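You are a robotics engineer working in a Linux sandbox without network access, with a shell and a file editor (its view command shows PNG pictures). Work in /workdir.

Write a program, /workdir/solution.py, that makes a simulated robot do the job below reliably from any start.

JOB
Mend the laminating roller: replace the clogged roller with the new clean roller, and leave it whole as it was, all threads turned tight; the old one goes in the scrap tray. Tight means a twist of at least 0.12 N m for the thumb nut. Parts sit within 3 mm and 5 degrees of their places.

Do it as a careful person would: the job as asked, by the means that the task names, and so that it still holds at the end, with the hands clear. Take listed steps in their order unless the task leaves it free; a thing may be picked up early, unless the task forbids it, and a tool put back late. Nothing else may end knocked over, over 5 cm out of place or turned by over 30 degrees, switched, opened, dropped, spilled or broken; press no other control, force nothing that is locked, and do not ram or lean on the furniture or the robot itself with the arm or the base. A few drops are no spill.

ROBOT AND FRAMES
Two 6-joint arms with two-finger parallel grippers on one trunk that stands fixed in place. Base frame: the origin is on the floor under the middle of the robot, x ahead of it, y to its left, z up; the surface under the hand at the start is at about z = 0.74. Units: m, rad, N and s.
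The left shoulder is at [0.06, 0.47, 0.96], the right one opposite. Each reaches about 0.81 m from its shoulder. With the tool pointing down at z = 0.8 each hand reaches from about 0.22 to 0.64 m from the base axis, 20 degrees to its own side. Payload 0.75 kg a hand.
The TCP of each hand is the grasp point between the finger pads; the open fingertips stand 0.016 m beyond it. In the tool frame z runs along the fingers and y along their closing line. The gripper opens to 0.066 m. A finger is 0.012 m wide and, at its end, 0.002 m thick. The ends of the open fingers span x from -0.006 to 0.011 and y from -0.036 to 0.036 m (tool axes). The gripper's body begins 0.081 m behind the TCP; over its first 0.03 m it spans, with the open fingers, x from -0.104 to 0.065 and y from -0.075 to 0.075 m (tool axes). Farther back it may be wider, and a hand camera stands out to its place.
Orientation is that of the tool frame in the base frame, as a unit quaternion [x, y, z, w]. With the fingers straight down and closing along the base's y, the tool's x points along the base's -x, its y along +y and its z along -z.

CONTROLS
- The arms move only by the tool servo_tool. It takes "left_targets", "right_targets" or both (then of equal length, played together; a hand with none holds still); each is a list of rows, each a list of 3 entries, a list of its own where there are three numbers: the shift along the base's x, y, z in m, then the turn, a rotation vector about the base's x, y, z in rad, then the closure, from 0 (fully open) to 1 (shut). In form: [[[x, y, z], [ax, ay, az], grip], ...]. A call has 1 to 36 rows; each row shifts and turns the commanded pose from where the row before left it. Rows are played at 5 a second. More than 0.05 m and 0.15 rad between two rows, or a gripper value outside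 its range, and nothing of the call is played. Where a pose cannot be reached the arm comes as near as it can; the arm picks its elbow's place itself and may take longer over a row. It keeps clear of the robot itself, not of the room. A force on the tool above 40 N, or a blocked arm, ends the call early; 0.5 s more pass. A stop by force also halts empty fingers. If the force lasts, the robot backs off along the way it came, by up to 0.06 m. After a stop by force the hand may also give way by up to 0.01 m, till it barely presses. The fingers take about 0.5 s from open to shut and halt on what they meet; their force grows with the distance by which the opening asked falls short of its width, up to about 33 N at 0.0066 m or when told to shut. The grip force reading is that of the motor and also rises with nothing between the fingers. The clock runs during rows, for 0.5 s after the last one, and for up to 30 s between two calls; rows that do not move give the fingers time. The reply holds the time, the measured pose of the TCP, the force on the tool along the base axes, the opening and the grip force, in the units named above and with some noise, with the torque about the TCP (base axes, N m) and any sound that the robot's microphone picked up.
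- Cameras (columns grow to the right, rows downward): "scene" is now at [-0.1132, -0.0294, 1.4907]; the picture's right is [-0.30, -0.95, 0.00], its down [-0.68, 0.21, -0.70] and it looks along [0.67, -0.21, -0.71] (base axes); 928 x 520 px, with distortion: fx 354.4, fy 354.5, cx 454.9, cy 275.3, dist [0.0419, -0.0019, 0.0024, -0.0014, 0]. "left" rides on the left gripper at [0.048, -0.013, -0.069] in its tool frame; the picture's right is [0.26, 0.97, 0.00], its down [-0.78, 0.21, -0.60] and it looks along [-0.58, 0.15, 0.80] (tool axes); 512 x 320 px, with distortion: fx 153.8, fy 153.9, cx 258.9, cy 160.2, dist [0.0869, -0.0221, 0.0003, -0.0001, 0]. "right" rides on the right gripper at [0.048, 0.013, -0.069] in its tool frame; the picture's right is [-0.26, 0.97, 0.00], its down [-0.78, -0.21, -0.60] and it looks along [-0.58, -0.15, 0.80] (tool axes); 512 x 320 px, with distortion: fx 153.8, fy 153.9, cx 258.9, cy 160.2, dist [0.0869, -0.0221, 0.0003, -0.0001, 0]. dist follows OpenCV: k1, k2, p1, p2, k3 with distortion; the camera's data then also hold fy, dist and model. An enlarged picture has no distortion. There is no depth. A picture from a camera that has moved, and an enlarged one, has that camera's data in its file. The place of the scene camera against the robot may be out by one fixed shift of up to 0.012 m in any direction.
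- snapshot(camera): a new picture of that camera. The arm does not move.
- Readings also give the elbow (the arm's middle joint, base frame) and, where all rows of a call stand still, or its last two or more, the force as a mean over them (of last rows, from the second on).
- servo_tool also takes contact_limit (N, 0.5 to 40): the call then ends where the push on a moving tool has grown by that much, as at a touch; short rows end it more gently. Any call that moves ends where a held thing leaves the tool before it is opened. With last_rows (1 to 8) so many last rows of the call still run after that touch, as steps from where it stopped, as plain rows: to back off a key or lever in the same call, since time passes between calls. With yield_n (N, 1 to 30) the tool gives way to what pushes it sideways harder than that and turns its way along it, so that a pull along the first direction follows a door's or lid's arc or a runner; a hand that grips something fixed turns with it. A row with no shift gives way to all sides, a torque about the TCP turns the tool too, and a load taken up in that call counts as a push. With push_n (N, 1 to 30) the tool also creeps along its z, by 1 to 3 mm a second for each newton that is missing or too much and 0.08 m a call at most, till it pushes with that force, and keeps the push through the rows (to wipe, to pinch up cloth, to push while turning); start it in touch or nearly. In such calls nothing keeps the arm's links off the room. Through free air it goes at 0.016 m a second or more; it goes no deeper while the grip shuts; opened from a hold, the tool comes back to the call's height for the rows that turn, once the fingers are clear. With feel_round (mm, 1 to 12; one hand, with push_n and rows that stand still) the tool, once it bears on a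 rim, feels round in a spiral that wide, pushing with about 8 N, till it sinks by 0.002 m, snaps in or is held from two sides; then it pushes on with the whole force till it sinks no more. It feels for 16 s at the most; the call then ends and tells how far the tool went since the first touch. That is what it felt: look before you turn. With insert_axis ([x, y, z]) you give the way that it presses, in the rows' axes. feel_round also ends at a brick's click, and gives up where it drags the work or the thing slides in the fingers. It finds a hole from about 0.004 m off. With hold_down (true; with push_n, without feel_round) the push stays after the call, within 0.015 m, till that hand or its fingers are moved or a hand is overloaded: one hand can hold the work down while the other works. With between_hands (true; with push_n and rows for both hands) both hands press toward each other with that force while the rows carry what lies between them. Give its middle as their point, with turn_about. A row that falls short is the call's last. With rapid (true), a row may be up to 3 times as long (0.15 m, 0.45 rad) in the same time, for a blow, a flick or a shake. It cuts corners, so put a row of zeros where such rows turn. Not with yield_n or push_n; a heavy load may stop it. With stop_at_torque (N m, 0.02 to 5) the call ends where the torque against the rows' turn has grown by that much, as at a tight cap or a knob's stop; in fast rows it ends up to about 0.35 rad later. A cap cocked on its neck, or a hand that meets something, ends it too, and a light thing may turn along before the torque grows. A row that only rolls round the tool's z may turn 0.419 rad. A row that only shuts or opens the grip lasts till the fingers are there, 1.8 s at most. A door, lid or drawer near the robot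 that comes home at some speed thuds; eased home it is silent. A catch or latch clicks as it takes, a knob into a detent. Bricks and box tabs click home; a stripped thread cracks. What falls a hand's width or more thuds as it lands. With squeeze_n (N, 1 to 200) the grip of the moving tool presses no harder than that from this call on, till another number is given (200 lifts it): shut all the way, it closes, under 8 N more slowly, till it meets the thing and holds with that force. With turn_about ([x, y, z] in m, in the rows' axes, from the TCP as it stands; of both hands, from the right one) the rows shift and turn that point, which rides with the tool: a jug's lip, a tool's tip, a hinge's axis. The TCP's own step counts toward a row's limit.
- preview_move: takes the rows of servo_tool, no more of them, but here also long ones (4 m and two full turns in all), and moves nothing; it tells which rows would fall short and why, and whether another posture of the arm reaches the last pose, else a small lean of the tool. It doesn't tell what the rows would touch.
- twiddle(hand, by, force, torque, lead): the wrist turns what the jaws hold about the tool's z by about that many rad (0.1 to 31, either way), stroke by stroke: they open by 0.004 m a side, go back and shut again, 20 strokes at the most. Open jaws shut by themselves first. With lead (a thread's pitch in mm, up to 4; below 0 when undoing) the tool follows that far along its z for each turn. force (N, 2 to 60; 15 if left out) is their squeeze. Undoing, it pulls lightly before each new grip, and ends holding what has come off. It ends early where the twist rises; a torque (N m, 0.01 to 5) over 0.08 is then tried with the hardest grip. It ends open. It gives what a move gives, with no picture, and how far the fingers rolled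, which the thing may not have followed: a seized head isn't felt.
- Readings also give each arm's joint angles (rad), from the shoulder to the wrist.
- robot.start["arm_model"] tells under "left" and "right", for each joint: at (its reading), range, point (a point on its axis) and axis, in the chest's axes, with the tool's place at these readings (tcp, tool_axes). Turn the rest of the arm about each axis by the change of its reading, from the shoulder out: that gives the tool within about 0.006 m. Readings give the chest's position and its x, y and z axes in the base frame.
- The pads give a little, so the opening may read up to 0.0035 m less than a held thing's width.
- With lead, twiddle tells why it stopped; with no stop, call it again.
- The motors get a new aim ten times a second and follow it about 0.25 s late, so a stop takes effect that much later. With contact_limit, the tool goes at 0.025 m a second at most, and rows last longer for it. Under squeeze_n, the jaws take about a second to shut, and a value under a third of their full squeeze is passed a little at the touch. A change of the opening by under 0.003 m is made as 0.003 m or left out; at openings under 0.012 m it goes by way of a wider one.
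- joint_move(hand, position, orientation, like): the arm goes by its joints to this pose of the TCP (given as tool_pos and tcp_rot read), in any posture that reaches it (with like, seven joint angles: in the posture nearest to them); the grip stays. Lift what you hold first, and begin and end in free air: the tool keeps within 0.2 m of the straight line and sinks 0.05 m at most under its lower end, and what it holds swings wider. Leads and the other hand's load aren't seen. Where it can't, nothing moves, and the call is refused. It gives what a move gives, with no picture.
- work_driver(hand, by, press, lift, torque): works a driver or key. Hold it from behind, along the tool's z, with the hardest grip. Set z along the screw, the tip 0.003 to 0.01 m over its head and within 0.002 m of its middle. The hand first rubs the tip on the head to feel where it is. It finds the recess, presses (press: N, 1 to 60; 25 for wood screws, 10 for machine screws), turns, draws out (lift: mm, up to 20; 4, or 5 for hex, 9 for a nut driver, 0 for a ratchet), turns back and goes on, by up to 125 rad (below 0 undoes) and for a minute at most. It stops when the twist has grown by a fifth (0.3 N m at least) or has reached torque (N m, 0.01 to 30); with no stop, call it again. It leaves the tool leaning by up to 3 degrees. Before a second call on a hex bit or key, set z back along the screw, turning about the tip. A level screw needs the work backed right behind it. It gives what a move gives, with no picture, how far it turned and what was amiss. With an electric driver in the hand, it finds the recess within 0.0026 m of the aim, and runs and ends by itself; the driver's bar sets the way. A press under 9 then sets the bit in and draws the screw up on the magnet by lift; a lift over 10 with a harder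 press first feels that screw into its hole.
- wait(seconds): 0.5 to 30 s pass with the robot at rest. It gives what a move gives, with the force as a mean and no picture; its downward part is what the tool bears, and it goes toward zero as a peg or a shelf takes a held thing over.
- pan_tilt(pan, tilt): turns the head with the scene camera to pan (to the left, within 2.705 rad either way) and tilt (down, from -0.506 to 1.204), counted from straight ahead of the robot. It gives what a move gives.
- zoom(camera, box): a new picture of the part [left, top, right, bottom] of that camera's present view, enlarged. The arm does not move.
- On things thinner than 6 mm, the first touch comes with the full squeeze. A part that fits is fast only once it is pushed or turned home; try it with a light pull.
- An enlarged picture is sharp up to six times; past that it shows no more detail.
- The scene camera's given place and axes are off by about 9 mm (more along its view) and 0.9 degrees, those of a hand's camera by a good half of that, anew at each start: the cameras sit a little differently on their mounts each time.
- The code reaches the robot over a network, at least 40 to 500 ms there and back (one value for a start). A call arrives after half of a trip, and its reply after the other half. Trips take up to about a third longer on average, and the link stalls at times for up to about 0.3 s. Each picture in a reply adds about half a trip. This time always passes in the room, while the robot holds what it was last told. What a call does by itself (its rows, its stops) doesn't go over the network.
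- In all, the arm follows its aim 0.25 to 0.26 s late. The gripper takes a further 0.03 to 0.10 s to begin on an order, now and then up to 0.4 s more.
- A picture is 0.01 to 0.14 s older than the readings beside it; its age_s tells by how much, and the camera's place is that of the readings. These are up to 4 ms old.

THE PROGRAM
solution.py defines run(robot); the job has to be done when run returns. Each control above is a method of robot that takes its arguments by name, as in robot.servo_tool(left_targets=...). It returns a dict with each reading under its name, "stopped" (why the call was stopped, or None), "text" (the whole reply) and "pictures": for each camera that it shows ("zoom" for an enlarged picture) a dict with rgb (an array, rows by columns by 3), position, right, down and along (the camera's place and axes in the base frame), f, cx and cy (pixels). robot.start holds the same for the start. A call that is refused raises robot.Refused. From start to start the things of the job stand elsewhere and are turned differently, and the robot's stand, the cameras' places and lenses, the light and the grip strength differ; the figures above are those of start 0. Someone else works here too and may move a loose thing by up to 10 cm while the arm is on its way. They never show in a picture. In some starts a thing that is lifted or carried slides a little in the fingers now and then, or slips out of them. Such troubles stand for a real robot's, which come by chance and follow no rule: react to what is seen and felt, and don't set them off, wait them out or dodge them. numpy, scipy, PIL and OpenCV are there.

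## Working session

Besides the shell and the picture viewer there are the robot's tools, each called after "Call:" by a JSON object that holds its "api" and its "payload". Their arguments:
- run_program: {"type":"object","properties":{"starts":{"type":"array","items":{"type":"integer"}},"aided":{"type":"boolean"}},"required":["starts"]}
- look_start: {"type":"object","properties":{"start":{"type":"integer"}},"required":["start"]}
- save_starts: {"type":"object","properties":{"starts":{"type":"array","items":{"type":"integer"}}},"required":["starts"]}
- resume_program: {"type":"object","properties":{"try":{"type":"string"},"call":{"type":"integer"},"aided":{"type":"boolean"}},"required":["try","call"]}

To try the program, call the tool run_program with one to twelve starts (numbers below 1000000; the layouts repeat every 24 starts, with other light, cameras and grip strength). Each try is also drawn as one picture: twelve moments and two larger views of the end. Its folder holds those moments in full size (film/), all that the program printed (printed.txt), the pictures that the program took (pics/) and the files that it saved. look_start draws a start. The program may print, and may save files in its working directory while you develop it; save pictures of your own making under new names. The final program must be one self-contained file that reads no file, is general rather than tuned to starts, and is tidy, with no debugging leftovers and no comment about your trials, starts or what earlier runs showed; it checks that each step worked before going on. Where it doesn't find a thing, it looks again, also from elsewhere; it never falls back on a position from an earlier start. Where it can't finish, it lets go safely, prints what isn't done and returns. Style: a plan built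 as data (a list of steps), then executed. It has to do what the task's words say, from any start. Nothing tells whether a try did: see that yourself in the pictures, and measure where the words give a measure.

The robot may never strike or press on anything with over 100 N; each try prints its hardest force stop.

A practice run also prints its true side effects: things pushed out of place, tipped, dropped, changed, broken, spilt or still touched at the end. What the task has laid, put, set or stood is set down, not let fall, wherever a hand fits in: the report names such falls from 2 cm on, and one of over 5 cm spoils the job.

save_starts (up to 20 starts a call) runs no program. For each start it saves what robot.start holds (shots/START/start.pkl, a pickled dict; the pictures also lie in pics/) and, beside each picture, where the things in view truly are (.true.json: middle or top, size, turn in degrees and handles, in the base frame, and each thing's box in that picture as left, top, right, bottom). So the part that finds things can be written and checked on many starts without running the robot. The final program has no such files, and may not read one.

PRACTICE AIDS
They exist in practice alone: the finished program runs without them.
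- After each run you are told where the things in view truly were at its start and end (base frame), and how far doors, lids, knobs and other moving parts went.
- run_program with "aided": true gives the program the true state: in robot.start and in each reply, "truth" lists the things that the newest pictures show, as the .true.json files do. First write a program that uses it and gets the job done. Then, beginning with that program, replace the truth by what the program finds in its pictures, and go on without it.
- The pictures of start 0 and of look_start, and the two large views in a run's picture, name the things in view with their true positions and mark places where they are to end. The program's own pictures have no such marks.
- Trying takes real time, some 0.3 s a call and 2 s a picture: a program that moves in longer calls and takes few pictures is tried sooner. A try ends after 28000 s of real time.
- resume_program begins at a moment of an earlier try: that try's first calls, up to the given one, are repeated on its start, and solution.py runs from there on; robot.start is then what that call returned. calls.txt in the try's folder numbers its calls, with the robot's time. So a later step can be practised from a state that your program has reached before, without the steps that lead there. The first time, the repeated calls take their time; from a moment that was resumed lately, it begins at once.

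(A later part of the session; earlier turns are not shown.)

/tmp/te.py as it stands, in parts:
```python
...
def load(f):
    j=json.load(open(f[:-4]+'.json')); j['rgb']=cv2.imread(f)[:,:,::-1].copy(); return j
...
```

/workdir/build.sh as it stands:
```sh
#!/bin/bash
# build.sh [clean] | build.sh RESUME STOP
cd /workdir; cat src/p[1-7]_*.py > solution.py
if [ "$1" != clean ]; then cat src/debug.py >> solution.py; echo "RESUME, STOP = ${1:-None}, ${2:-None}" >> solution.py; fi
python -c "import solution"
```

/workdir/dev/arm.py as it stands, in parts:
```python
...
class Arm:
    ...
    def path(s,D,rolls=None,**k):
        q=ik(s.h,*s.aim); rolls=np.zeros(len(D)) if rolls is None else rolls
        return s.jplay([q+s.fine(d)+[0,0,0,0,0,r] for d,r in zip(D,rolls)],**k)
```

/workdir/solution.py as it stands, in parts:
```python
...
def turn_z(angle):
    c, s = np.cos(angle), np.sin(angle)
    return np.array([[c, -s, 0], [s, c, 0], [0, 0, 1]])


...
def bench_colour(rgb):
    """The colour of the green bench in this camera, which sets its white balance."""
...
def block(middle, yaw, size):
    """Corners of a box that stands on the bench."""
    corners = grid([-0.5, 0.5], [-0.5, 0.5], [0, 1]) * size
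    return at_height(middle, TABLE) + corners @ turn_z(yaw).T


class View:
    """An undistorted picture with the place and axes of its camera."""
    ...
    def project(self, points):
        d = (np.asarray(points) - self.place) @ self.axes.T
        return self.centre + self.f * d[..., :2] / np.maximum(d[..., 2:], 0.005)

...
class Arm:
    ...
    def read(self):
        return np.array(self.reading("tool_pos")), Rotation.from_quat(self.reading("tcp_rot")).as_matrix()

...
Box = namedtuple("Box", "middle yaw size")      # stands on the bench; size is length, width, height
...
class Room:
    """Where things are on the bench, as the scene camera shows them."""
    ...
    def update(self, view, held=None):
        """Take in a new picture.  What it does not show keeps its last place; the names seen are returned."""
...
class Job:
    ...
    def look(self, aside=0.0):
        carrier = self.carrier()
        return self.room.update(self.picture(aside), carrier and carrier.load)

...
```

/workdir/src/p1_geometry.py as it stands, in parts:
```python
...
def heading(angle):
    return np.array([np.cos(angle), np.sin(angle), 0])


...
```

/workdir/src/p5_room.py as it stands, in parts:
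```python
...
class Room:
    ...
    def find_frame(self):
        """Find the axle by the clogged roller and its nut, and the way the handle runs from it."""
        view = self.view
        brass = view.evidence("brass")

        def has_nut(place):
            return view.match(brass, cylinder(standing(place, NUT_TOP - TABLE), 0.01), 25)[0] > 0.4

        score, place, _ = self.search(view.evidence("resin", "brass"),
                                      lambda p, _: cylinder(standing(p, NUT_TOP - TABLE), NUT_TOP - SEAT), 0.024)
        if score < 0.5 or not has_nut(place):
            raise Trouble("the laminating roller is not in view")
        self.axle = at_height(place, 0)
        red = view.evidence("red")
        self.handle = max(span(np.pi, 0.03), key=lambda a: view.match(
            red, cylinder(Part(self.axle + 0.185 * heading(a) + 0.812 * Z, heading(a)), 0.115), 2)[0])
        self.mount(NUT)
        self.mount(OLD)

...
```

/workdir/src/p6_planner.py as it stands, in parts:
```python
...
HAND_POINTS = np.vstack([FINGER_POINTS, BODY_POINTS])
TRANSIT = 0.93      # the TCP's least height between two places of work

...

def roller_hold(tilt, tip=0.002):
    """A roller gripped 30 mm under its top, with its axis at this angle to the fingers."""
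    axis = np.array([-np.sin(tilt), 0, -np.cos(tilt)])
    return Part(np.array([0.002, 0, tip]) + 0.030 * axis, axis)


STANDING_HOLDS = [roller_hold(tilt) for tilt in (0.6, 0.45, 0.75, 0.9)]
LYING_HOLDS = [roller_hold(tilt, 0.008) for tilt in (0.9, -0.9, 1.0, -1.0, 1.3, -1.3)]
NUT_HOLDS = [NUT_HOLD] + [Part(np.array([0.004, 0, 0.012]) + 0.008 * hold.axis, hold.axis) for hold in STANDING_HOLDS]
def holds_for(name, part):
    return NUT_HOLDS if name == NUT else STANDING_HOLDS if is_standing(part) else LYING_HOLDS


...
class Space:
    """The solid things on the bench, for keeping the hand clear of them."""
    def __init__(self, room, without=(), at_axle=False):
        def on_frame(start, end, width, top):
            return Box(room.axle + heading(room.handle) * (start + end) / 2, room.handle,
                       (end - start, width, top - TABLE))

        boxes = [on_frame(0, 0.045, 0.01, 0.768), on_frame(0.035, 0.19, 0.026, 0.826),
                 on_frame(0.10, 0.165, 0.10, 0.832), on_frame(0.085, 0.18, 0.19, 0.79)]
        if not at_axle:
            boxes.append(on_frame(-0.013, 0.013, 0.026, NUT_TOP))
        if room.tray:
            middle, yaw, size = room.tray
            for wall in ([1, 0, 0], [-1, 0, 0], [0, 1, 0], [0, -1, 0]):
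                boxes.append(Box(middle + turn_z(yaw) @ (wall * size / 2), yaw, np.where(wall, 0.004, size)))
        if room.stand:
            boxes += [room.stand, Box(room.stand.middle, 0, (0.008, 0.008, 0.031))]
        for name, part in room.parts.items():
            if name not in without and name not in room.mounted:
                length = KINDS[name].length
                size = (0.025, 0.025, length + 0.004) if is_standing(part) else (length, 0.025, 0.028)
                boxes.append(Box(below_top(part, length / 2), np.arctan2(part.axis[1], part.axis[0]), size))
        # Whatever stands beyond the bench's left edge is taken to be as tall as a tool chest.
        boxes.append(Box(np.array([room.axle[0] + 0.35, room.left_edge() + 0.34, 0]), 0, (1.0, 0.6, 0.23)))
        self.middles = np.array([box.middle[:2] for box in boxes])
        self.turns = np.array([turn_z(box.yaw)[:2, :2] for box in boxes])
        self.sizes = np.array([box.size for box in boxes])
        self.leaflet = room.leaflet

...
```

```bash
cd /workdir; python - <<'E'
s=open('src/p6_planner.py').read()
i=s.index('        def on_frame'); j=s.index('        if room.tray:')
s=s[:i]+'''        boxes = []
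        for start, end, right, left, top in FRAME if at_axle else FRAME + [(-13, 13, -13, 13, 120)]:
            middle = room.axle + turn_z(room.handle) @ [start + end, right + left, 0] / 2000
            boxes.append(Box(middle, room.handle, np.array([end - start, left - right, top]) / 1000))
'''+s[j:]
s=s.replace('''TRANSIT = 0.93 ''','''# Wire, handle and vice as boxes, in mm from the axle: along the handle, across it, and their height.
FRAME = [(0, 42, -3, 3, 25), (37, 72, -3, 3, 73), (70, 185, -12, 12, 84), (103, 157, -28, 32, 86),
         (106, 154, -52, 0, 68), (88, 172, -70, 50, 18), (120, 140, -92, 0, 42), (88, 172, -90, -78, 36)]
TRANSIT = 0.93 ''')
s=s.replace('''def roller_hold(tilt, tip=0.002):
    """A roller gripped 30 mm under its top, with its axis at this angle to the fingers."""''','''def roller_hold(tilt, tip=0.002, depth=0.030):
    """A roller gripped at this depth under its top, with its axis at this angle to the fingers."""''').replace("+ 0.030 * axis","+ depth * axis")
s=s.replace('''LYING_HOLDS =''','''CRAMPED_HOLDS = [roller_hold(tilt, 0.008, 0.016) for tilt in (0.1, 0.35, 0.6, 0.85, 1.05)]
LYING_HOLDS =''').replace("else STANDING_HOLDS if is_standing","else STANDING_HOLDS + CRAMPED_HOLDS if is_standing")
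open('src/p6_planner.py','w').write(s)
E
./build.sh None 5; cat > /tmp/tv.py <<'E'
import sys,pickle; sys.path.insert(0,'/workdir')
from solution import *
ims=[]
for s in (26,31,32):
    d=pickle.load(open(f'/workdir/runs/023_start{s}/look.pkl','rb')); p=d['zoom']
    v=View(p,p['position'],np.array([p['right'],p['down'],p['along']]),bench_colour(p['rgb'])); r=Room(); r.update(v); S=Space(r)
    im=cv2.resize((255*(v.rgb/255.)**.6).astype(np.uint8),None,fx=3,fy=3,interpolation=cv2.INTER_CUBIC)
    for m,t,z in zip(S.middles[:9],S.turns,S.sizes):
        P=v.project(block(np.r_[m,0],np.arctan2(t[1,0],t[0,0]),z))*3+1
        cv2.polylines(im,[P[[1,3,7,5]].astype(np.int32)],True,(0,255,0),1,cv2.LINE_AA)
    u,w=(v.project(r.axle+[0,-.09,.78])*3).astype(int); ims.append(im[w-270:w+270,u-330:u+330].copy()); ims[-1]=cv2.copyMakeBorder(ims[-1],0,540-ims[-1].shape[0],0,660-ims[-1].shape[1],0)
cv2.imwrite('/tmp/p.png',np.hstack(ims)[:,:,::-1])
E
python /tmp/tv.py; python /tmp/tplan.py | sed 's/np.float64//g' | grep -E '^(2|8|10|19|22) '
```

```text
2 1.1s l0.60[1.3 -0.3 1.3] l0.75[0.9 -0.1 1.1] l0.45[1.8 -- 1.6] l0.90[0.6 0.1 0.6]
8 0.6s r0.45[1.4 -- 1.9] r0.60[0.8 -- 1.6] r0.75[0.0 -- 1.3] r0.90[-0.2 -- 0.8]
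10 1.0s r0.45[1.7 1.4 1.9] r0.60[0.7 1.2 1.5] r0.75[0.3 0.5 1.3] l0.60[1.9 -- 1.4]
19 0.6s r0.45[1.7 0.0 1.8] r0.60[0.7 0.3 1.4] r0.75[-0.1 0.4 1.2] r0.90[-0.5 0.2 0.7]
22 0.4s r0.75[0.1 1.2 1.3] r0.45[1.7 -- 1.9] r0.90[-0.1 0.3 0.8] r0.60[0.8 -- 1.6]
```

View /tmp/p.png

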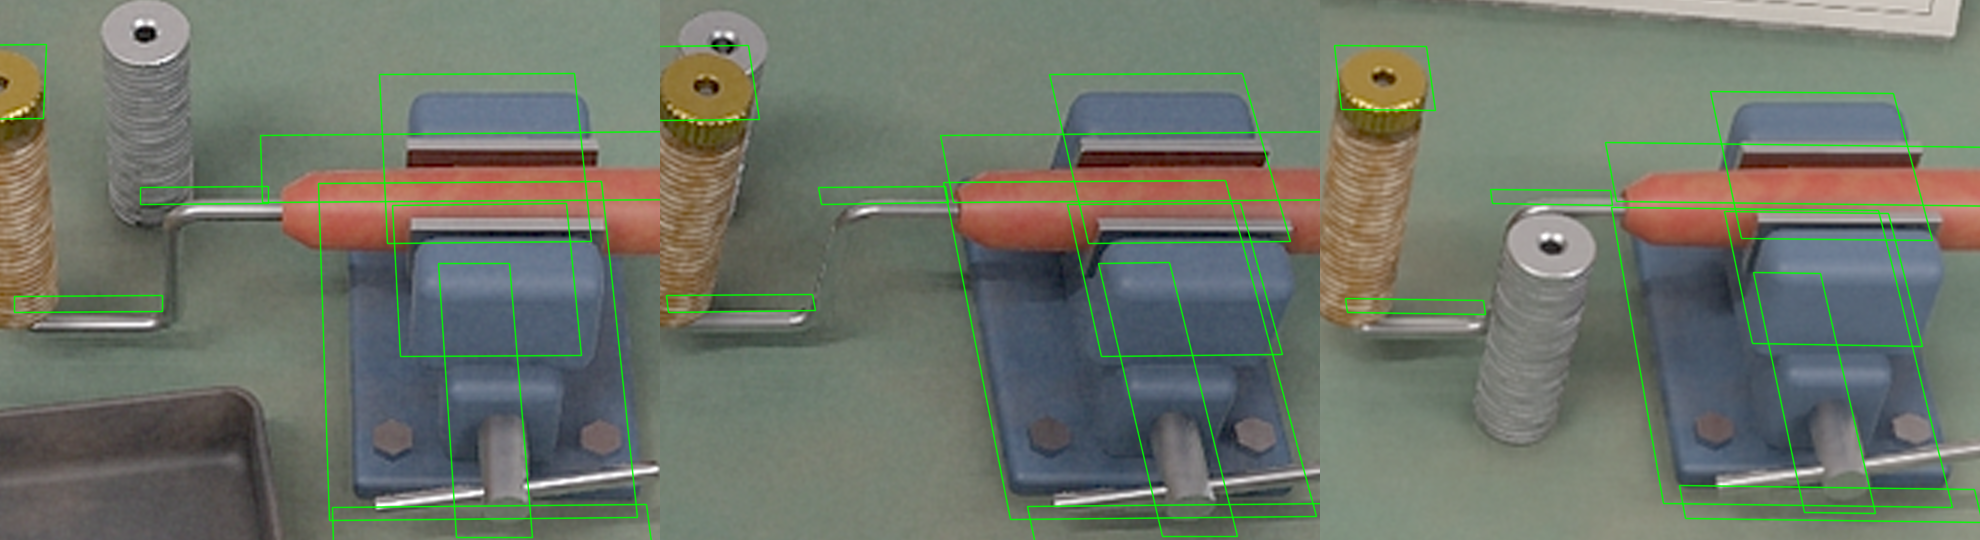

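```bash
cd /workdir; python - <<'E'
s=open('src/p6_planner.py').read()
i=s.index('FRAME = ['); j=s.index('TRANSIT = 0.93')
s=s[:i]+'''FRAME = [(0, 46, -3, 3, 21), (41, 76, -3, 3, 67), (75, 190, -12, 12, 75), (108, 162, -28, 30, 80),
         (110, 162, -50, 0, 66), (92, 176, -62, 50, 16), (120, 150, -85, 0, 42), (95, 185, -82, -70, 40)]
'''+s[j:]
open('src/p6_planner.py','w').write(s)
s=open('src/p5_room.py').read()
s=s.replace("0.185 * heading(a) + 0.812 * Z","0.19 * heading(a) + 0.802 * Z")
open('src/p5_room.py','w').write(s)
E
./build.sh None None;  python /tmp/tplan.py | sed 's/np.float64//g' | grep -E '^(2|8|10|19|22) '
```

```text
2 1.2s r0.45[1.3 0.3 1.8] l0.60[1.3 -0.3 1.3] l0.75[0.9 -0.1 1.1] l0.45[1.8 -- 1.6]
8 0.5s r0.45[1.7 -- 1.9] r0.60[1.2 -- 1.6] r0.75[0.0 -- 1.3] r0.90[-0.2 -- 0.8]
10 1.2s r0.45[1.8 1.6 1.9] r0.60[1.3 1.4 1.5] r0.75[0.6 0.7 1.3] l0.60[2.0 -- 1.4]
19 0.6s r0.45[1.8 0.0 1.8] r0.60[1.3 0.3 1.4] r0.75[0.4 0.4 1.2] r0.90[-0.1 0.2 0.7]
22 0.5s r0.75[0.4 1.2 1.3] r0.45[1.8 -- 1.9] r0.60[1.4 -- 1.6] r0.90[0.2 0.3 0.8]
```

Call:
{"api": "run_program", "payload": {"starts": [1]}}

```text
start 1: the program ran to its end; ended at 660 s after 464 calls; force stops 0; side effects: none; picture: runs/025_start1/film.png
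truly, at the start (base frame, m): clean roller middle [0.544, 0.01, 0.777], turned 169.0 degrees; thumb nut middle [0.425, -0.03, 0.853], turned -90.0 degrees; clogged roller middle [0.425, -0.03, 0.807], turned -90.0 degrees; scrap top [0.35, 0.09, 0.744], turned -90.0 degrees; scrap tray middle [0.35, 0.09, 0.756], turned -90.0 degrees; roller stand middle [0.515, 0.09, 0.755], turned -90.0 degrees; roller leaflet middle [0.691, -0.135, 0.873], turned -94.0 degrees; silicone cup middle [0.305, -0.49, 0.77], turned -90.0 degrees; gasket middle [0.465, -0.455, 0.749], turned -90.0 degrees
truly, at the end (base frame, m): clean roller middle [0.425, -0.03, 0.807], turned 167.0 degrees; thumb nut middle [0.425, -0.03, 0.853], turned 141.0 degrees; clogged roller middle [0.346, 0.085, 0.781], turned -45.0 degrees; scrap top [0.35, 0.09, 0.744], turned -90.0 degrees; rag middle [0.569, 0.599, 0.963], its own corners [[0.404, 0.768, 0.964], [0.401, 0.445, 0.963], [0.724, 0.436, 0.964], [0.727, 0.76, 0.963]], 100% lying open; top tool chest drawer middle [0.469, 0.65, 0.872], slid to 0.0 (shut 0.0, open 0.375); silicone cup middle [0.305, -0.49, 0.77], turned -90.0 degrees; vacuum gauge middle [0.303, -0.635, 0.776], turned -90.0 degrees; gasket middle [0.465, -0.455, 0.749], turned -90.0 degrees; second tool chest drawer middle [0.469, 0.65, 0.779], slid to 0.0 (shut 0.0, open 0.375); vacuum pot middle [0.46, -0.66, 0.782], turned -90.0 degrees; fittings board middle [0.303, -0.72, 0.749], turned -90.0 degrees
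truly, parts that move: top tool chest drawer slides from 0 (shut) to 375 (open) mm: 0 at the start, 0 to 0 on the way, 0 at the end; second tool chest drawer slides from 0 (shut) to 375 (open) mm: 0 at the start, 0 to 0 on the way, 0 at the end
  fed clean roller hops 1 foot-tip [  0.5  -0.6 -10.9]
TROUBLE in screw_nut_on call 233 : the thumb nut is not where it was
  fed thumb nut hops 1 foot-tip [-0.7  0.1 -4.7]
DONE calls 464 sim 660 real 758
```

```bash
cd /workdir; ls; wc -l src/*.py; cat build.sh; ls runs | tail -5
```

```text
build.sh
dev
log.txt
look01.pkl
look02.pkl
look03.pkl
mont.py
pics
runs
shots
solution.py
src
start0
   95 src/debug.py
  151 src/p1_geometry.py
  139 src/p2_view.py
  202 src/p3_eye.py
  194 src/p4_arm.py
  183 src/p5_room.py
  164 src/p6_planner.py
  581 src/p7_job.py
 1709 total
#!/bin/bash
# build.sh [clean] | build.sh RESUME STOP
cd /workdir; cat src/p[1-7]_*.py > solution.py
if [ "$1" != clean ]; then cat src/debug.py >> solution.py; echo "RESUME, STOP = ${1:-None}, ${2:-None}" >> solution.py; fi
python -c "import solution"
023_start33
023_start34
023_start35
024_start1
025_start1
```

```bash
cd /workdir; cat src/p1_geometry.py src/p2_view.py src/p3_eye.py
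```

```text
"""Replace the clogged roller of a laminating roller that is held in a vice.

The scene camera maps the bench, the hand cameras measure each part before and
after it is gripped, and a small planner picks grips that keep the hand clear
of everything else.  The job itself is the list PLAN at the end of the file.
"""
from collections import namedtuple
from itertools import product

import cv2
import numpy as np
from numpy.linalg import norm
from scipy.ndimage import map_coordinates
from scipy.spatial.transform import Rotation

# ------------------------------------------------------------------ the parts

TABLE = 0.74            # height of the bench top
RADIUS = 0.0123         # of rollers and nut
ROLLER_LENGTH = 0.075
NUT_HEIGHT = 0.014
SEAT = 0.770            # height of the washer that a roller rests on
AXLE_TIP = 0.857
NUT_TOP = SEAT + ROLLER_LENGTH + 0.001 + NUT_HEIGHT
TRAY = np.array([0.130, 0.100, 0.032])
TRAY_FLOOR = TABLE + 0.004

X, Y, Z = np.eye(3)
Part = namedtuple("Part", "top axis")   # middle of the upper face, and the way it faces
Kind = namedtuple("Kind", "colour length")
NUT, OLD, NEW = "thumb nut", "clogged roller", "clean roller"
KINDS = {NUT: Kind("brass", NUT_HEIGHT), OLD: Kind("resin", ROLLER_LENGTH), NEW: Kind("steel", ROLLER_LENGTH)}


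class Trouble(Exception):
    """A step did not work; it may be tried again."""


# ------------------------------------------------------------------- geometry

def unit(v):
    return np.asarray(v, float) / norm(v)


def turn(vector):
    return Rotation.from_rotvec(np.array(vector, float)).as_matrix()


def turn_vector(matrix):
    return Rotation.from_matrix(matrix).as_rotvec()


def turn_y(angle):
    c, s = np.cos(angle), np.sin(angle)
    return np.array([[c, 0, s], [0, 1, 0], [-s, 0, c]])


def turn_z(angle):
    c, s = np.cos(angle), np.sin(angle)
    return np.array([[c, -s, 0], [s, c, 0], [0, 0, 1]])


def turn_between(a, b):
    """The smallest rotation that takes direction a to direction b."""
    w = np.cross(a, b)
    return turn(w / max(norm(w), 1e-12) * np.arctan2(norm(w), a @ b))


def across(a):
    """Two unit vectors square to a and to each other."""
    u = unit(np.cross(a, X if abs(a[0]) < 0.8 else Y))
    return u, np.cross(a, u)


def level(v):
    return np.asarray(v) * [1, 1, 0]


def at_height(p, z):
    return np.array([p[0], p[1], z])


def heading(angle):
    return np.array([np.cos(angle), np.sin(angle), 0])


def grid(*axes):
    return np.stack(np.meshgrid(*axes, indexing="ij"), -1).reshape(-1, len(axes))


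def span(reach, step):
    return np.arange(-round(reach / step), round(reach / step) + 1) * step


def moved(part, shift, rot=np.eye(3)):
    return Part(shift + rot @ part.top, rot @ part.axis)


def below_top(part, depth):
    return part.top - depth * part.axis


def tool(yaw, tilt=0.0):
    """Tool axes with the fingers down, swung forward by tilt toward the heading yaw."""
    return turn_z(yaw) @ turn_y(-tilt) @ np.diag([-1.0, 1.0, -1.0])


# ----------------------------------------------------------------- kinematics

SHOULDER = {"left": np.array([0.06, 0.47, 0.96]), "right": np.array([0.06, -0.47, 0.96])}
UPPER_ARM, ARM_BEND, FOREARM, HAND_LENGTH = 0.30594, 0.1974, 0.3, 0.1997
WRIST_REACH = 0.598


def forward(hand, q):
    upper = turn_z(q[0]) @ turn_y(q[1] + ARM_BEND)
    fore = turn_z(q[0]) @ turn_y(q[1] + q[2])
    rot = fore @ turn_z(q[3]) @ turn_y(q[4]) @ turn_z(q[5])
    return SHOULDER[hand] + UPPER_ARM * upper[:, 2] + FOREARM * fore[:, 2] + HAND_LENGTH * rot[:, 2], rot


def wrist(hand, pos, rot):
    """The wrist's place as seen from the shoulder."""
    return pos - HAND_LENGTH * rot[:, 2] - SHOULDER[hand]


def inverse(hand, pos, rot):
    w = wrist(hand, pos, rot)
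    cos = np.clip((w @ w - UPPER_ARM ** 2 - FOREARM ** 2) / (2 * UPPER_ARM * FOREARM), -1, 0.9995)
    bend = np.arccos(cos)
    waist = np.arctan2(w[1], w[0])
    lift = np.arctan2(norm(w[:2]), w[2]) - np.arctan2(FOREARM * np.sin(bend), UPPER_ARM + FOREARM * cos)
    m = (turn_z(waist) @ turn_y(lift + bend)).T @ rot
    return np.array([waist, lift - ARM_BEND, bend + ARM_BEND, np.arctan2(m[1, 2], m[0, 2]),
                     np.arccos(np.clip(m[2, 2], -1, 1)), np.arctan2(m[2, 1], -m[2, 0])])


def jacobian(hand, q):
    pos, rot = forward(hand, q)
    moved = [forward(hand, q + step) for step in 1e-6 * np.eye(6)]
    return np.array([np.r_[p - pos, turn_vector(r @ rot.T)] for p, r in moved]).T / 1e-6


def within_reach(hand, pos, rot):
    """The same tool axes, leaned away from the shoulder as far as the arm's length demands."""
    out = pos - SHOULDER[hand]
    cos = (out @ out + HAND_LENGTH ** 2 - WRIST_REACH ** 2) / (2 * norm(out) * HAND_LENGTH)
    excess = np.arccos(rot[:, 2] @ unit(out)) - np.arccos(np.clip(cos, -1, 1))
    return turn(unit(np.cross(rot[:, 2], out)) * excess) @ rot if excess > 0 else rot


# ------------------------------------------------------------------- pictures

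# Mean and spread of log(R/G), log(G/B) and log brightness, each less the bench's.
COLOURS = {
    "bench": ((0.00, 0.00, -0.10), (0.055, 0.030, 0.25)),
    "brass": ((0.43, 0.74, -0.15), (0.090, 0.220, 0.40)),
    "resin": ((0.40, 0.20, -0.05), (0.085, 0.120, 0.33)),
    "steel": ((0.13, -0.14, 0.00), (0.045, 0.040, 0.28)),
    "paper": ((0.15, -0.15, 0.60), (0.030, 0.030, 0.10)),
    "tray": ((0.20, -0.17, -0.58), (0.045, 0.050, 0.16)),
    "red": ((0.88, 0.03, -0.10), (0.170, 0.100, 0.35)),
    "blue": ((-0.10, -0.42, -0.40), (0.070, 0.090, 0.35)),
}


def log_colour(rgb, blur):
    r, g, b = cv2.split(np.log(cv2.GaussianBlur(rgb.astype(np.float32), (0, 0), blur) + 8))
    return cv2.merge([r - g, g - b, (r + g + b) / 3])


def bench_colour(rgb):
    """The colour of the green bench in this camera, which sets its white balance."""
    pixels = log_colour(rgb, 1.5).reshape(-1, 3)
    green = pixels[(pixels[:, 1] - pixels[:, 0] > 0.16) & (pixels[:, 0] < 0.02) & (pixels[:, 1] > 0.04)]
    if len(green) < 0.03 * len(pixels):
        raise Trouble("the bench is not in view")
    return np.median(green, 0)


def cylinder(part, length, radius=RADIUS):
    """Corners of a cylinder that hangs from the part's top."""
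    u, v = across(part.axis)
    angles = np.linspace(0, 2 * np.pi, 20, endpoint=False)[:, None]
    ring = part.top + radius * (np.cos(angles) * u + np.sin(angles) * v)
    return np.vstack([ring, ring - length * part.axis])


def block(middle, yaw, size):
    """Corners of a box that stands on the bench."""
    corners = grid([-0.5, 0.5], [-0.5, 0.5], [0, 1]) * size
    return at_height(middle, TABLE) + corners @ turn_z(yaw).T


class View:
    """An undistorted picture with the place and axes of its camera."""

    def __init__(self, picture, place, axes, bench=None):
        self.rgb, self.f = picture["rgb"], picture["f"]
        self.centre = np.array([picture["cx"], picture["cy"]])
        self.place, self.axes, self.bench = place, axes, bench
        self.hidden = np.zeros(self.rgb.shape[:2], np.uint8)
        self.classes = None
        self.soften(1.0)

    def soften(self, blur, vivid=0):
        """Prepare the image for finding edges; vivid stresses colour over shading."""
        image = cv2.GaussianBlur(np.sqrt(self.rgb.astype(np.float32) / 255 + 0.01), (0, 0), blur)
        self.image = (image + vivid * (image - image.mean(2, keepdims=True))) * blur

    def project(self, points):
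        d = (np.asarray(points) - self.place) @ self.axes.T
        return self.centre + self.f * d[..., :2] / np.maximum(d[..., 2:], 0.005)

    def ray(self, pixel):
        return unit(np.r_[(pixel - self.centre) / self.f, 1] @ self.axes)

    def on_level(self, pixel, z):
        ray = self.ray(pixel)
        return self.place + ray * (z - self.place[2]) / ray[2]

    def scale(self, point):
        """Pixels to the metre at this point."""
        return self.f / ((point - self.place) @ self.axes[2])

    def shows(self, pixels):
        size = np.array(self.rgb.shape[1::-1])
        inside = np.all((pixels > 3) & (pixels < size - 4), -1)
        return inside & (self.sample(self.hidden, pixels) == 0)

    def hide(self, points, margin=0):
        hull = cv2.convexHull(np.clip(self.project(points), -2e4, 2e4).astype(np.int32))
        cv2.fillConvexPoly(self.hidden, hull, 1)
        cv2.polylines(self.hidden, [hull], True, 1, max(1, int(2 * margin)))

    @staticmethod
    def sample(image, pixels):
        flat = pixels.reshape(len(pixels), -1, 2).astype(np.float32)
        values = cv2.remap(image, flat, None, cv2.INTER_LINEAR, borderMode=cv2.BORDER_REPLICATE)
        return values.reshape(pixels.shape[:-1] + image.shape[2:])

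    def evidence(self, *colours, unsure=()):
        """Per pixel: 1 where it has one of these colours, -1 where another, 0 where hidden or unsure."""
        if self.classes is None:
            colour = log_colour(self.rgb, 1.5) - self.bench
            weights = {name: np.exp(-0.5 * (((colour - np.float32(mean)) / np.float32(spread)) ** 2).sum(2))
                       for name, (mean, spread) in COLOURS.items()}
            weights["other"] = np.full(self.hidden.shape, 1e-3, np.float32)
            total = sum(weights.values())
            self.classes = {name: weight / total for name, weight in weights.items()}
        share = sum(self.classes[name] for name in 2 * colours + unsure)
        return ((share - 1) * (self.hidden == 0)).astype(np.float32)

    def match(self, evidence, solid, reach):
        """Slide a convex solid's outline over the evidence; give its best score and shift in pixels."""
        pixels = self.project(solid)
        rim = int(np.clip(0.005 * self.scale(solid.mean(0)), 4, 40))
        corner = np.floor(pixels.min(0)) - rim
        size = np.ceil(pixels.max(0) - corner).astype(int) + rim + 1
        if size.max() > 1500:
            return -1.0, np.zeros(2)
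        hull = cv2.convexHull(np.round((pixels - corner) * 16).astype(np.int32))
        inside = cv2.fillConvexPoly(np.zeros(size[::-1], np.float32), hull, 1, shift=4)
        around = cv2.polylines(inside.copy(), [hull], True, 1, 2 * rim, shift=4) - inside
        window = cv2.warpAffine(evidence, np.c_[np.eye(2), reach - corner], tuple(map(int, size + 2 * reach)))
        scores = cv2.matchTemplate(window, 0.65 * inside / inside.sum() - 0.35 * around / around.sum(), cv2.TM_CCORR)
        _, best, _, where = cv2.minMaxLoc(scores)
        return best, np.array(where) - reach

    def edges(self, pixels, normals, reach, keep=3):
        """The strongest edges across an outline: their offsets along the normals, and their strengths."""
        steps, along = np.arange(-reach - 2, reach + 3.0), np.arange(-3, 4.0)
        tangents = np.c_[-normals[:, 1], normals[:, 0]]
        patch = (pixels[:, None, None] + steps[None, :, None, None] * normals[:, None, None]
                 + along[None, None, :, None] * tangents[:, None, None])
        profile = self.sample(self.image, patch).mean(2)
        slope = norm(profile[:, 2:] - profile[:, :-2], axis=2)
        before, here, after = slope[:, :-2], slope[:, 1:-1], slope[:, 2:]
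        peaks = np.where((here >= before) & (here > after), here, 0)
        offsets = steps[2:-2] + np.clip(0.5 * (before - after) / np.minimum(before - 2 * here + after, -1e-9), -1, 1)
        order = np.argsort(-peaks, 1)[:, :keep]
        return np.take_along_axis(offsets, order, 1), np.take_along_axis(peaks, order, 1)

    def normals(self, points, tangents):
        pixels = self.project(points)
        d = self.project(points + 1e-4 * tangents) - pixels
        d /= norm(d, axis=1, keepdims=True) + 1e-12
        return pixels, np.c_[d[:, 1], -d[:, 0]]


# --------------------------------------------------------------- hand cameras

HAND_PICTURE, HAND_FOCAL, HAND_CENTRE = np.array([512, 320]), 153.8, np.array([258.9, 160.2])
# Corners of a finger's outline in the tool frame, with y counted from its pad.
FINGER = np.array([[13.15, 12.06, -9], [8.8, 0.21, 14.89], [-1.27, -0.13, 13.96], [-9.51, 2.16, -9]]) / 1000

REACHES = (0.0035, 0.002, 0.001, 0.0005)    # how far from an outline its edges are sought, round by round

# A part's looks: its colours, the length that has them, and the lines of its outline.
# A line is its kind, its radius, its depths under the top face and its number of points.
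Looks = namedtuple("Looks", "colours length lines")
NUT_LINES = [("top", 0.012, 0, 0, 60), ("hole", 0.0037, 0, 0, 24)]
ROLLER_LINES = [("top", RADIUS, 0, 0, 60), ("side", RADIUS, 0.002, 0.073, 40), ("bottom", RADIUS, 0.075, 0, 60)]
LOOKS = {NUT: Looks(("brass",), 0.008, NUT_LINES),
         OLD: Looks(("resin",), ROLLER_LENGTH, ROLLER_LINES),
         NEW: Looks(("steel",), ROLLER_LENGTH, ROLLER_LINES)}
NUT_ON_ROLLER = Looks(("brass", "resin"), 0.09,
                      NUT_LINES + [("side", RADIUS, 0.017, 0.088, 30), ("bottom", RADIUS, 0.09, 0, 50)])


def outline(lines, part, eye):
    """Points and tangents of a turned part's outline, and which of them show from the eye."""
    rise = (eye - part.top) @ part.axis
    toward = eye - part.top - rise * part.axis
    distance, u = norm(toward), unit(toward)
    v = np.cross(part.axis, u)
    points, tangents, visible = [], [], []
    for kind, radius, depth, end, count in lines:
        limb = np.arccos(min(radius / distance, 0.99))
        t = (np.arange(count)[:, None] + 0.5) / count
        if kind == "side":
            for sign in (1, -1):
                rim = radius * (np.cos(limb) * u + sign * np.sin(limb) * v)
                points.append(part.top + rim - (depth + (end - depth) * t) * part.axis)
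                tangents.append(np.tile(-sign * part.axis, (count, 1)))
                visible.append(np.full(count, distance > radius))
            continue
        angle = 2 * np.pi * t - np.pi
        points.append(below_top(part, depth) + radius * (np.cos(angle) * u + np.sin(angle) * v))
        tangents.append(np.cos(angle) * v - np.sin(angle) * u)
        near, above = np.abs(angle[:, 0]) < 0.97 * limb, (rise + depth) / distance
        visible.append({"top": near | (above > 0.1), "bottom": near | (above < -0.1),
                        "hole": np.full(count, above > 0.3)}[kind])
    return np.vstack(points), np.vstack(tangents), np.concatenate(visible)


def robust_fit(misses, weights, x, spread, scale):
    """Minimise misses(x), damping those beyond scale, with x drawn toward zero by its spread."""
    for _ in range(4):
        r = misses(x)
        slope = np.stack([(misses(x + step) - r) / 1e-6 for step in 1e-6 * np.eye(len(x))], 1)
        w = weights / (1 + (r / scale) ** 2)
        prior = 4 / np.asarray(spread) ** 2
        x = x - np.linalg.solve(slope.T @ (slope * w[:, None]) + np.diag(prior), slope.T @ (r * w) + prior * x)
    return x


def fit_outline(views, lines, guess, reaches, lean):
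    """Draw a part's outline onto the edges in the views; give the part and the share of edges that agree."""
    u, v = across(guess.axis)
    middle = 0.5 * max(line[2] for line in lines)

    def part(x):
        axis = unit(guess.axis + x[3] * u + x[4] * v)
        return Part(below_top(guess, middle) + x[:3] + middle * axis, axis)

    def misses(x):
        points = outline(lines, part(x), views[0].place)[0]
        return np.concatenate([((edge - view.project(points)) * normal).sum(1)
                               for view, (edge, normal) in zip(views, found)])

    x = np.zeros(5)
    for reach in reaches:
        points, tangents, visible = outline(lines, part(x), views[0].place)
        found, weights, shown = [], [], []
        for view in views:
            width = max(2, round(reach * view.scale(below_top(guess, middle))))
            view.soften(max(1.0, width / 4), vivid=3)
            pixels, normals = view.normals(points, tangents)
            offsets, strengths = view.edges(pixels, normals, width)
            pick = np.arange(len(pixels)), np.argmax(np.minimum(strengths, 0.12) / (1 + 2 * (offsets / width) ** 2), 1)
            found.append((pixels + offsets[pick][:, None] * normals, normals))
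            shown.append(visible & view.shows(pixels))
            weights.append(shown[-1] * np.clip(strengths[pick] / 0.05, 0, 1) * (strengths[pick] > 0.012))
        weights = np.concatenate(weights)
        x = robust_fit(misses, weights, x, [0.02] * 3 + [lean] * 2, max(width / 4, 0.8))
    agree = (np.abs(misses(x)) < max(1.5, 0.6 * width)) & (weights > 0.4)
    return part(x), agree.sum() / max(np.concatenate(shown).sum(), 20)


def finger_outline(side, width):
    corners = (FINGER + [0, width / 2, 0]) * [1, side, 1]
    points, tangents = [], []
    for a, b, count in zip(corners, corners[1:], (20, 12, 20)):
        points.append(a + (b - a) * (np.arange(count)[:, None] + 0.5) / count)
        tangents.append(np.tile(-side * unit(b - a), (count, 1)))
    return np.vstack(points), np.vstack(tangents)


class Eye:
    """The camera on one hand.  It measures parts in that hand's tool frame."""

    def __init__(self, link, hand):
        self.link, self.hand = link, hand
        s = 1 if hand == "right" else -1
        self.place = np.array([0.0479, s * 0.0127, -0.0696])
        self.axes = Rotation.from_matrix([[-s * 0.2559, 0.9667, 0], [-0.7758, -s * 0.2053, -0.5967],
                                          [-0.5768, -s * 0.1527, 0.8025]]).as_matrix()
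        self.bench = None
        self.calibrated = False

    def width(self):
        return self.link.state[self.hand + "_gripper_width"]

    def view(self, points, margin=0.0, most=6):
        """An enlarged picture that takes in these points with a margin around them."""
        d = (np.atleast_2d(points) - self.place) @ self.axes.T
        depth = np.maximum(d[:, 2:], 0.02)
        flat = np.vstack([(d[:, :2] + step * margin) / depth for step in grid([-1, 1], [-1, 1])])
        r2 = np.minimum((flat ** 2).sum(1, keepdims=True), 3.5)
        pixels = np.clip(HAND_CENTRE + HAND_FOCAL * flat * (1 + 0.0869 * r2 - 0.0221 * r2 ** 2), 0, HAND_PICTURE)
        return View(self.link.zoom(self.hand, pixels, HAND_PICTURE, most), self.place, self.axes, self.bench)

    def without_fingers(self, view):
        stretched = FINGER[[1, 1, 2, 2]] + 2.4 * (FINGER - FINGER[[1, 1, 2, 2]])
        for side in (-1, 1):
            solid = np.vstack([stretched, stretched + [0, 0.06, 0]]) + [0, self.width() / 2, 0]
            view.hide(solid * [1, side, 1], view.f / 120)
        return view

    def calibrate(self):
        """Find how the camera sits on its mount, from the outlines of the open fingers."""
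        if self.bench is None:
            self.bench = bench_colour(self.link("snapshot", camera=self.hand)["pictures"][self.hand]["rgb"])
        width = self.width()
        views = [self.view([0.003, side * width / 2, 0.004], most=4) for side in (-1, 1)]
        outlines = [finger_outline(side, width) for side in (-1, 1)]
        shifts, places = grid(span(70, 2.0), span(70, 2.0)), grid(*[span(0.014, 0.0005)] * 3)
        scores = -20 * (places ** 2).sum(1)
        for view, (points, tangents) in zip(views, outlines):
            pixels, normals = view.normals(points, tangents)
            tried = pixels[None] + shifts[:, None]
            step = view.sample(view.image, tried + 3 * normals) - view.sample(view.image, tried - 3 * normals)
            table = np.clip(step.mean(2), -0.08, 0.08).mean(1).reshape(71, 71)
            cells = (view.project(points[26] - places) - view.project(points[26]) + 70) / 2
            scores += map_coordinates(table, cells.T, order=1)

        def mount(x):
            for view in views:
                view.place, view.axes = self.place + x[:3], self.axes @ turn(x[3:])

        def misses(x):
            mount(x)
            return np.concatenate([((edge - view.project(points)) * normal).sum(1)
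                                   for view, (points, _), (edge, normal) in zip(views, outlines, found)])

        x = np.r_[places[np.argmax(scores)], 0, 0, 0]
        for reach in (7, 4, 3):
            mount(x)
            found, weights = [], []
            for view, line in zip(views, outlines):
                pixels, normals = view.normals(*line)
                offsets, strengths = view.edges(pixels, normals, reach, keep=1)
                found.append((pixels + offsets * normals, normals))
                weights.append((strengths[:, 0] > 0.012) & view.shows(pixels))
            weights = np.concatenate(weights)
            x = robust_fit(misses, weights, x, [1] * 3 + [0.006] * 3, 0.7)
        agree = np.mean((np.abs(misses(x)) < 1) & weights)
        if agree > 0.6:
            self.place, self.axes, self.calibrated = views[0].place, views[0].axes, True
        return agree

    def measure(self, looks, guess, doubt, lean=0.1, swings=((0, 0, 0),), fine=False):
        """The part near the guess, or None.  It may be off by doubt, lean by lean and be turned by the swings."""
        colours, length, lines = looks
        view = self.without_fingers(self.view(cylinder(guess, length), doubt + 0.004, most=4))
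        evidence, middle = view.evidence(*colours, unsure=("tray", "other")), below_top(guess, length / 2)
        starts = []
        for nearer, swing in product(span(doubt / 2, max(doubt / 6, 0.002)), swings):
            centre, axis = middle + nearer * unit(self.place - middle), turn(swing) @ guess.axis
            solid = cylinder(Part(centre + axis * length / 2, axis), length)
            score, shift = view.match(evidence, solid, int(doubt * view.scale(centre)))
            centre = self.place + view.ray(view.project(centre) + shift) * norm(centre - self.place)
            starts.append((score, Part(centre + axis * length / 2, axis)))
        starts.sort(key=lambda start: -start[0])
        fits = []
        for start in [guess] + [part for _, part in starts[:9:3]]:
            for reaches in (REACHES, REACHES[2:]):
                part, agree = fit_outline([view], lines, start, reaches, lean)
                colour = view.match(evidence, cylinder(part, length), 1)[0]
                if colour > 0.25 and agree > 0.45 and norm(part.top - guess.top) < 2 * doubt + 0.02:
                    fits.append((agree + 0.5 * colour, part))
        if not fits:
            return None
        part = max(fits, key=lambda fit: fit[0])[1]
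        if fine:
            ends = [self.view(cylinder(Part(below_top(part, depth), part.axis), 0.012), 0.003)
                    for depth in (0, length - 0.012)]
            part = fit_outline([self.without_fingers(end) for end in ends] + [view], lines, part, REACHES[2:], lean)[0]
        return part
```

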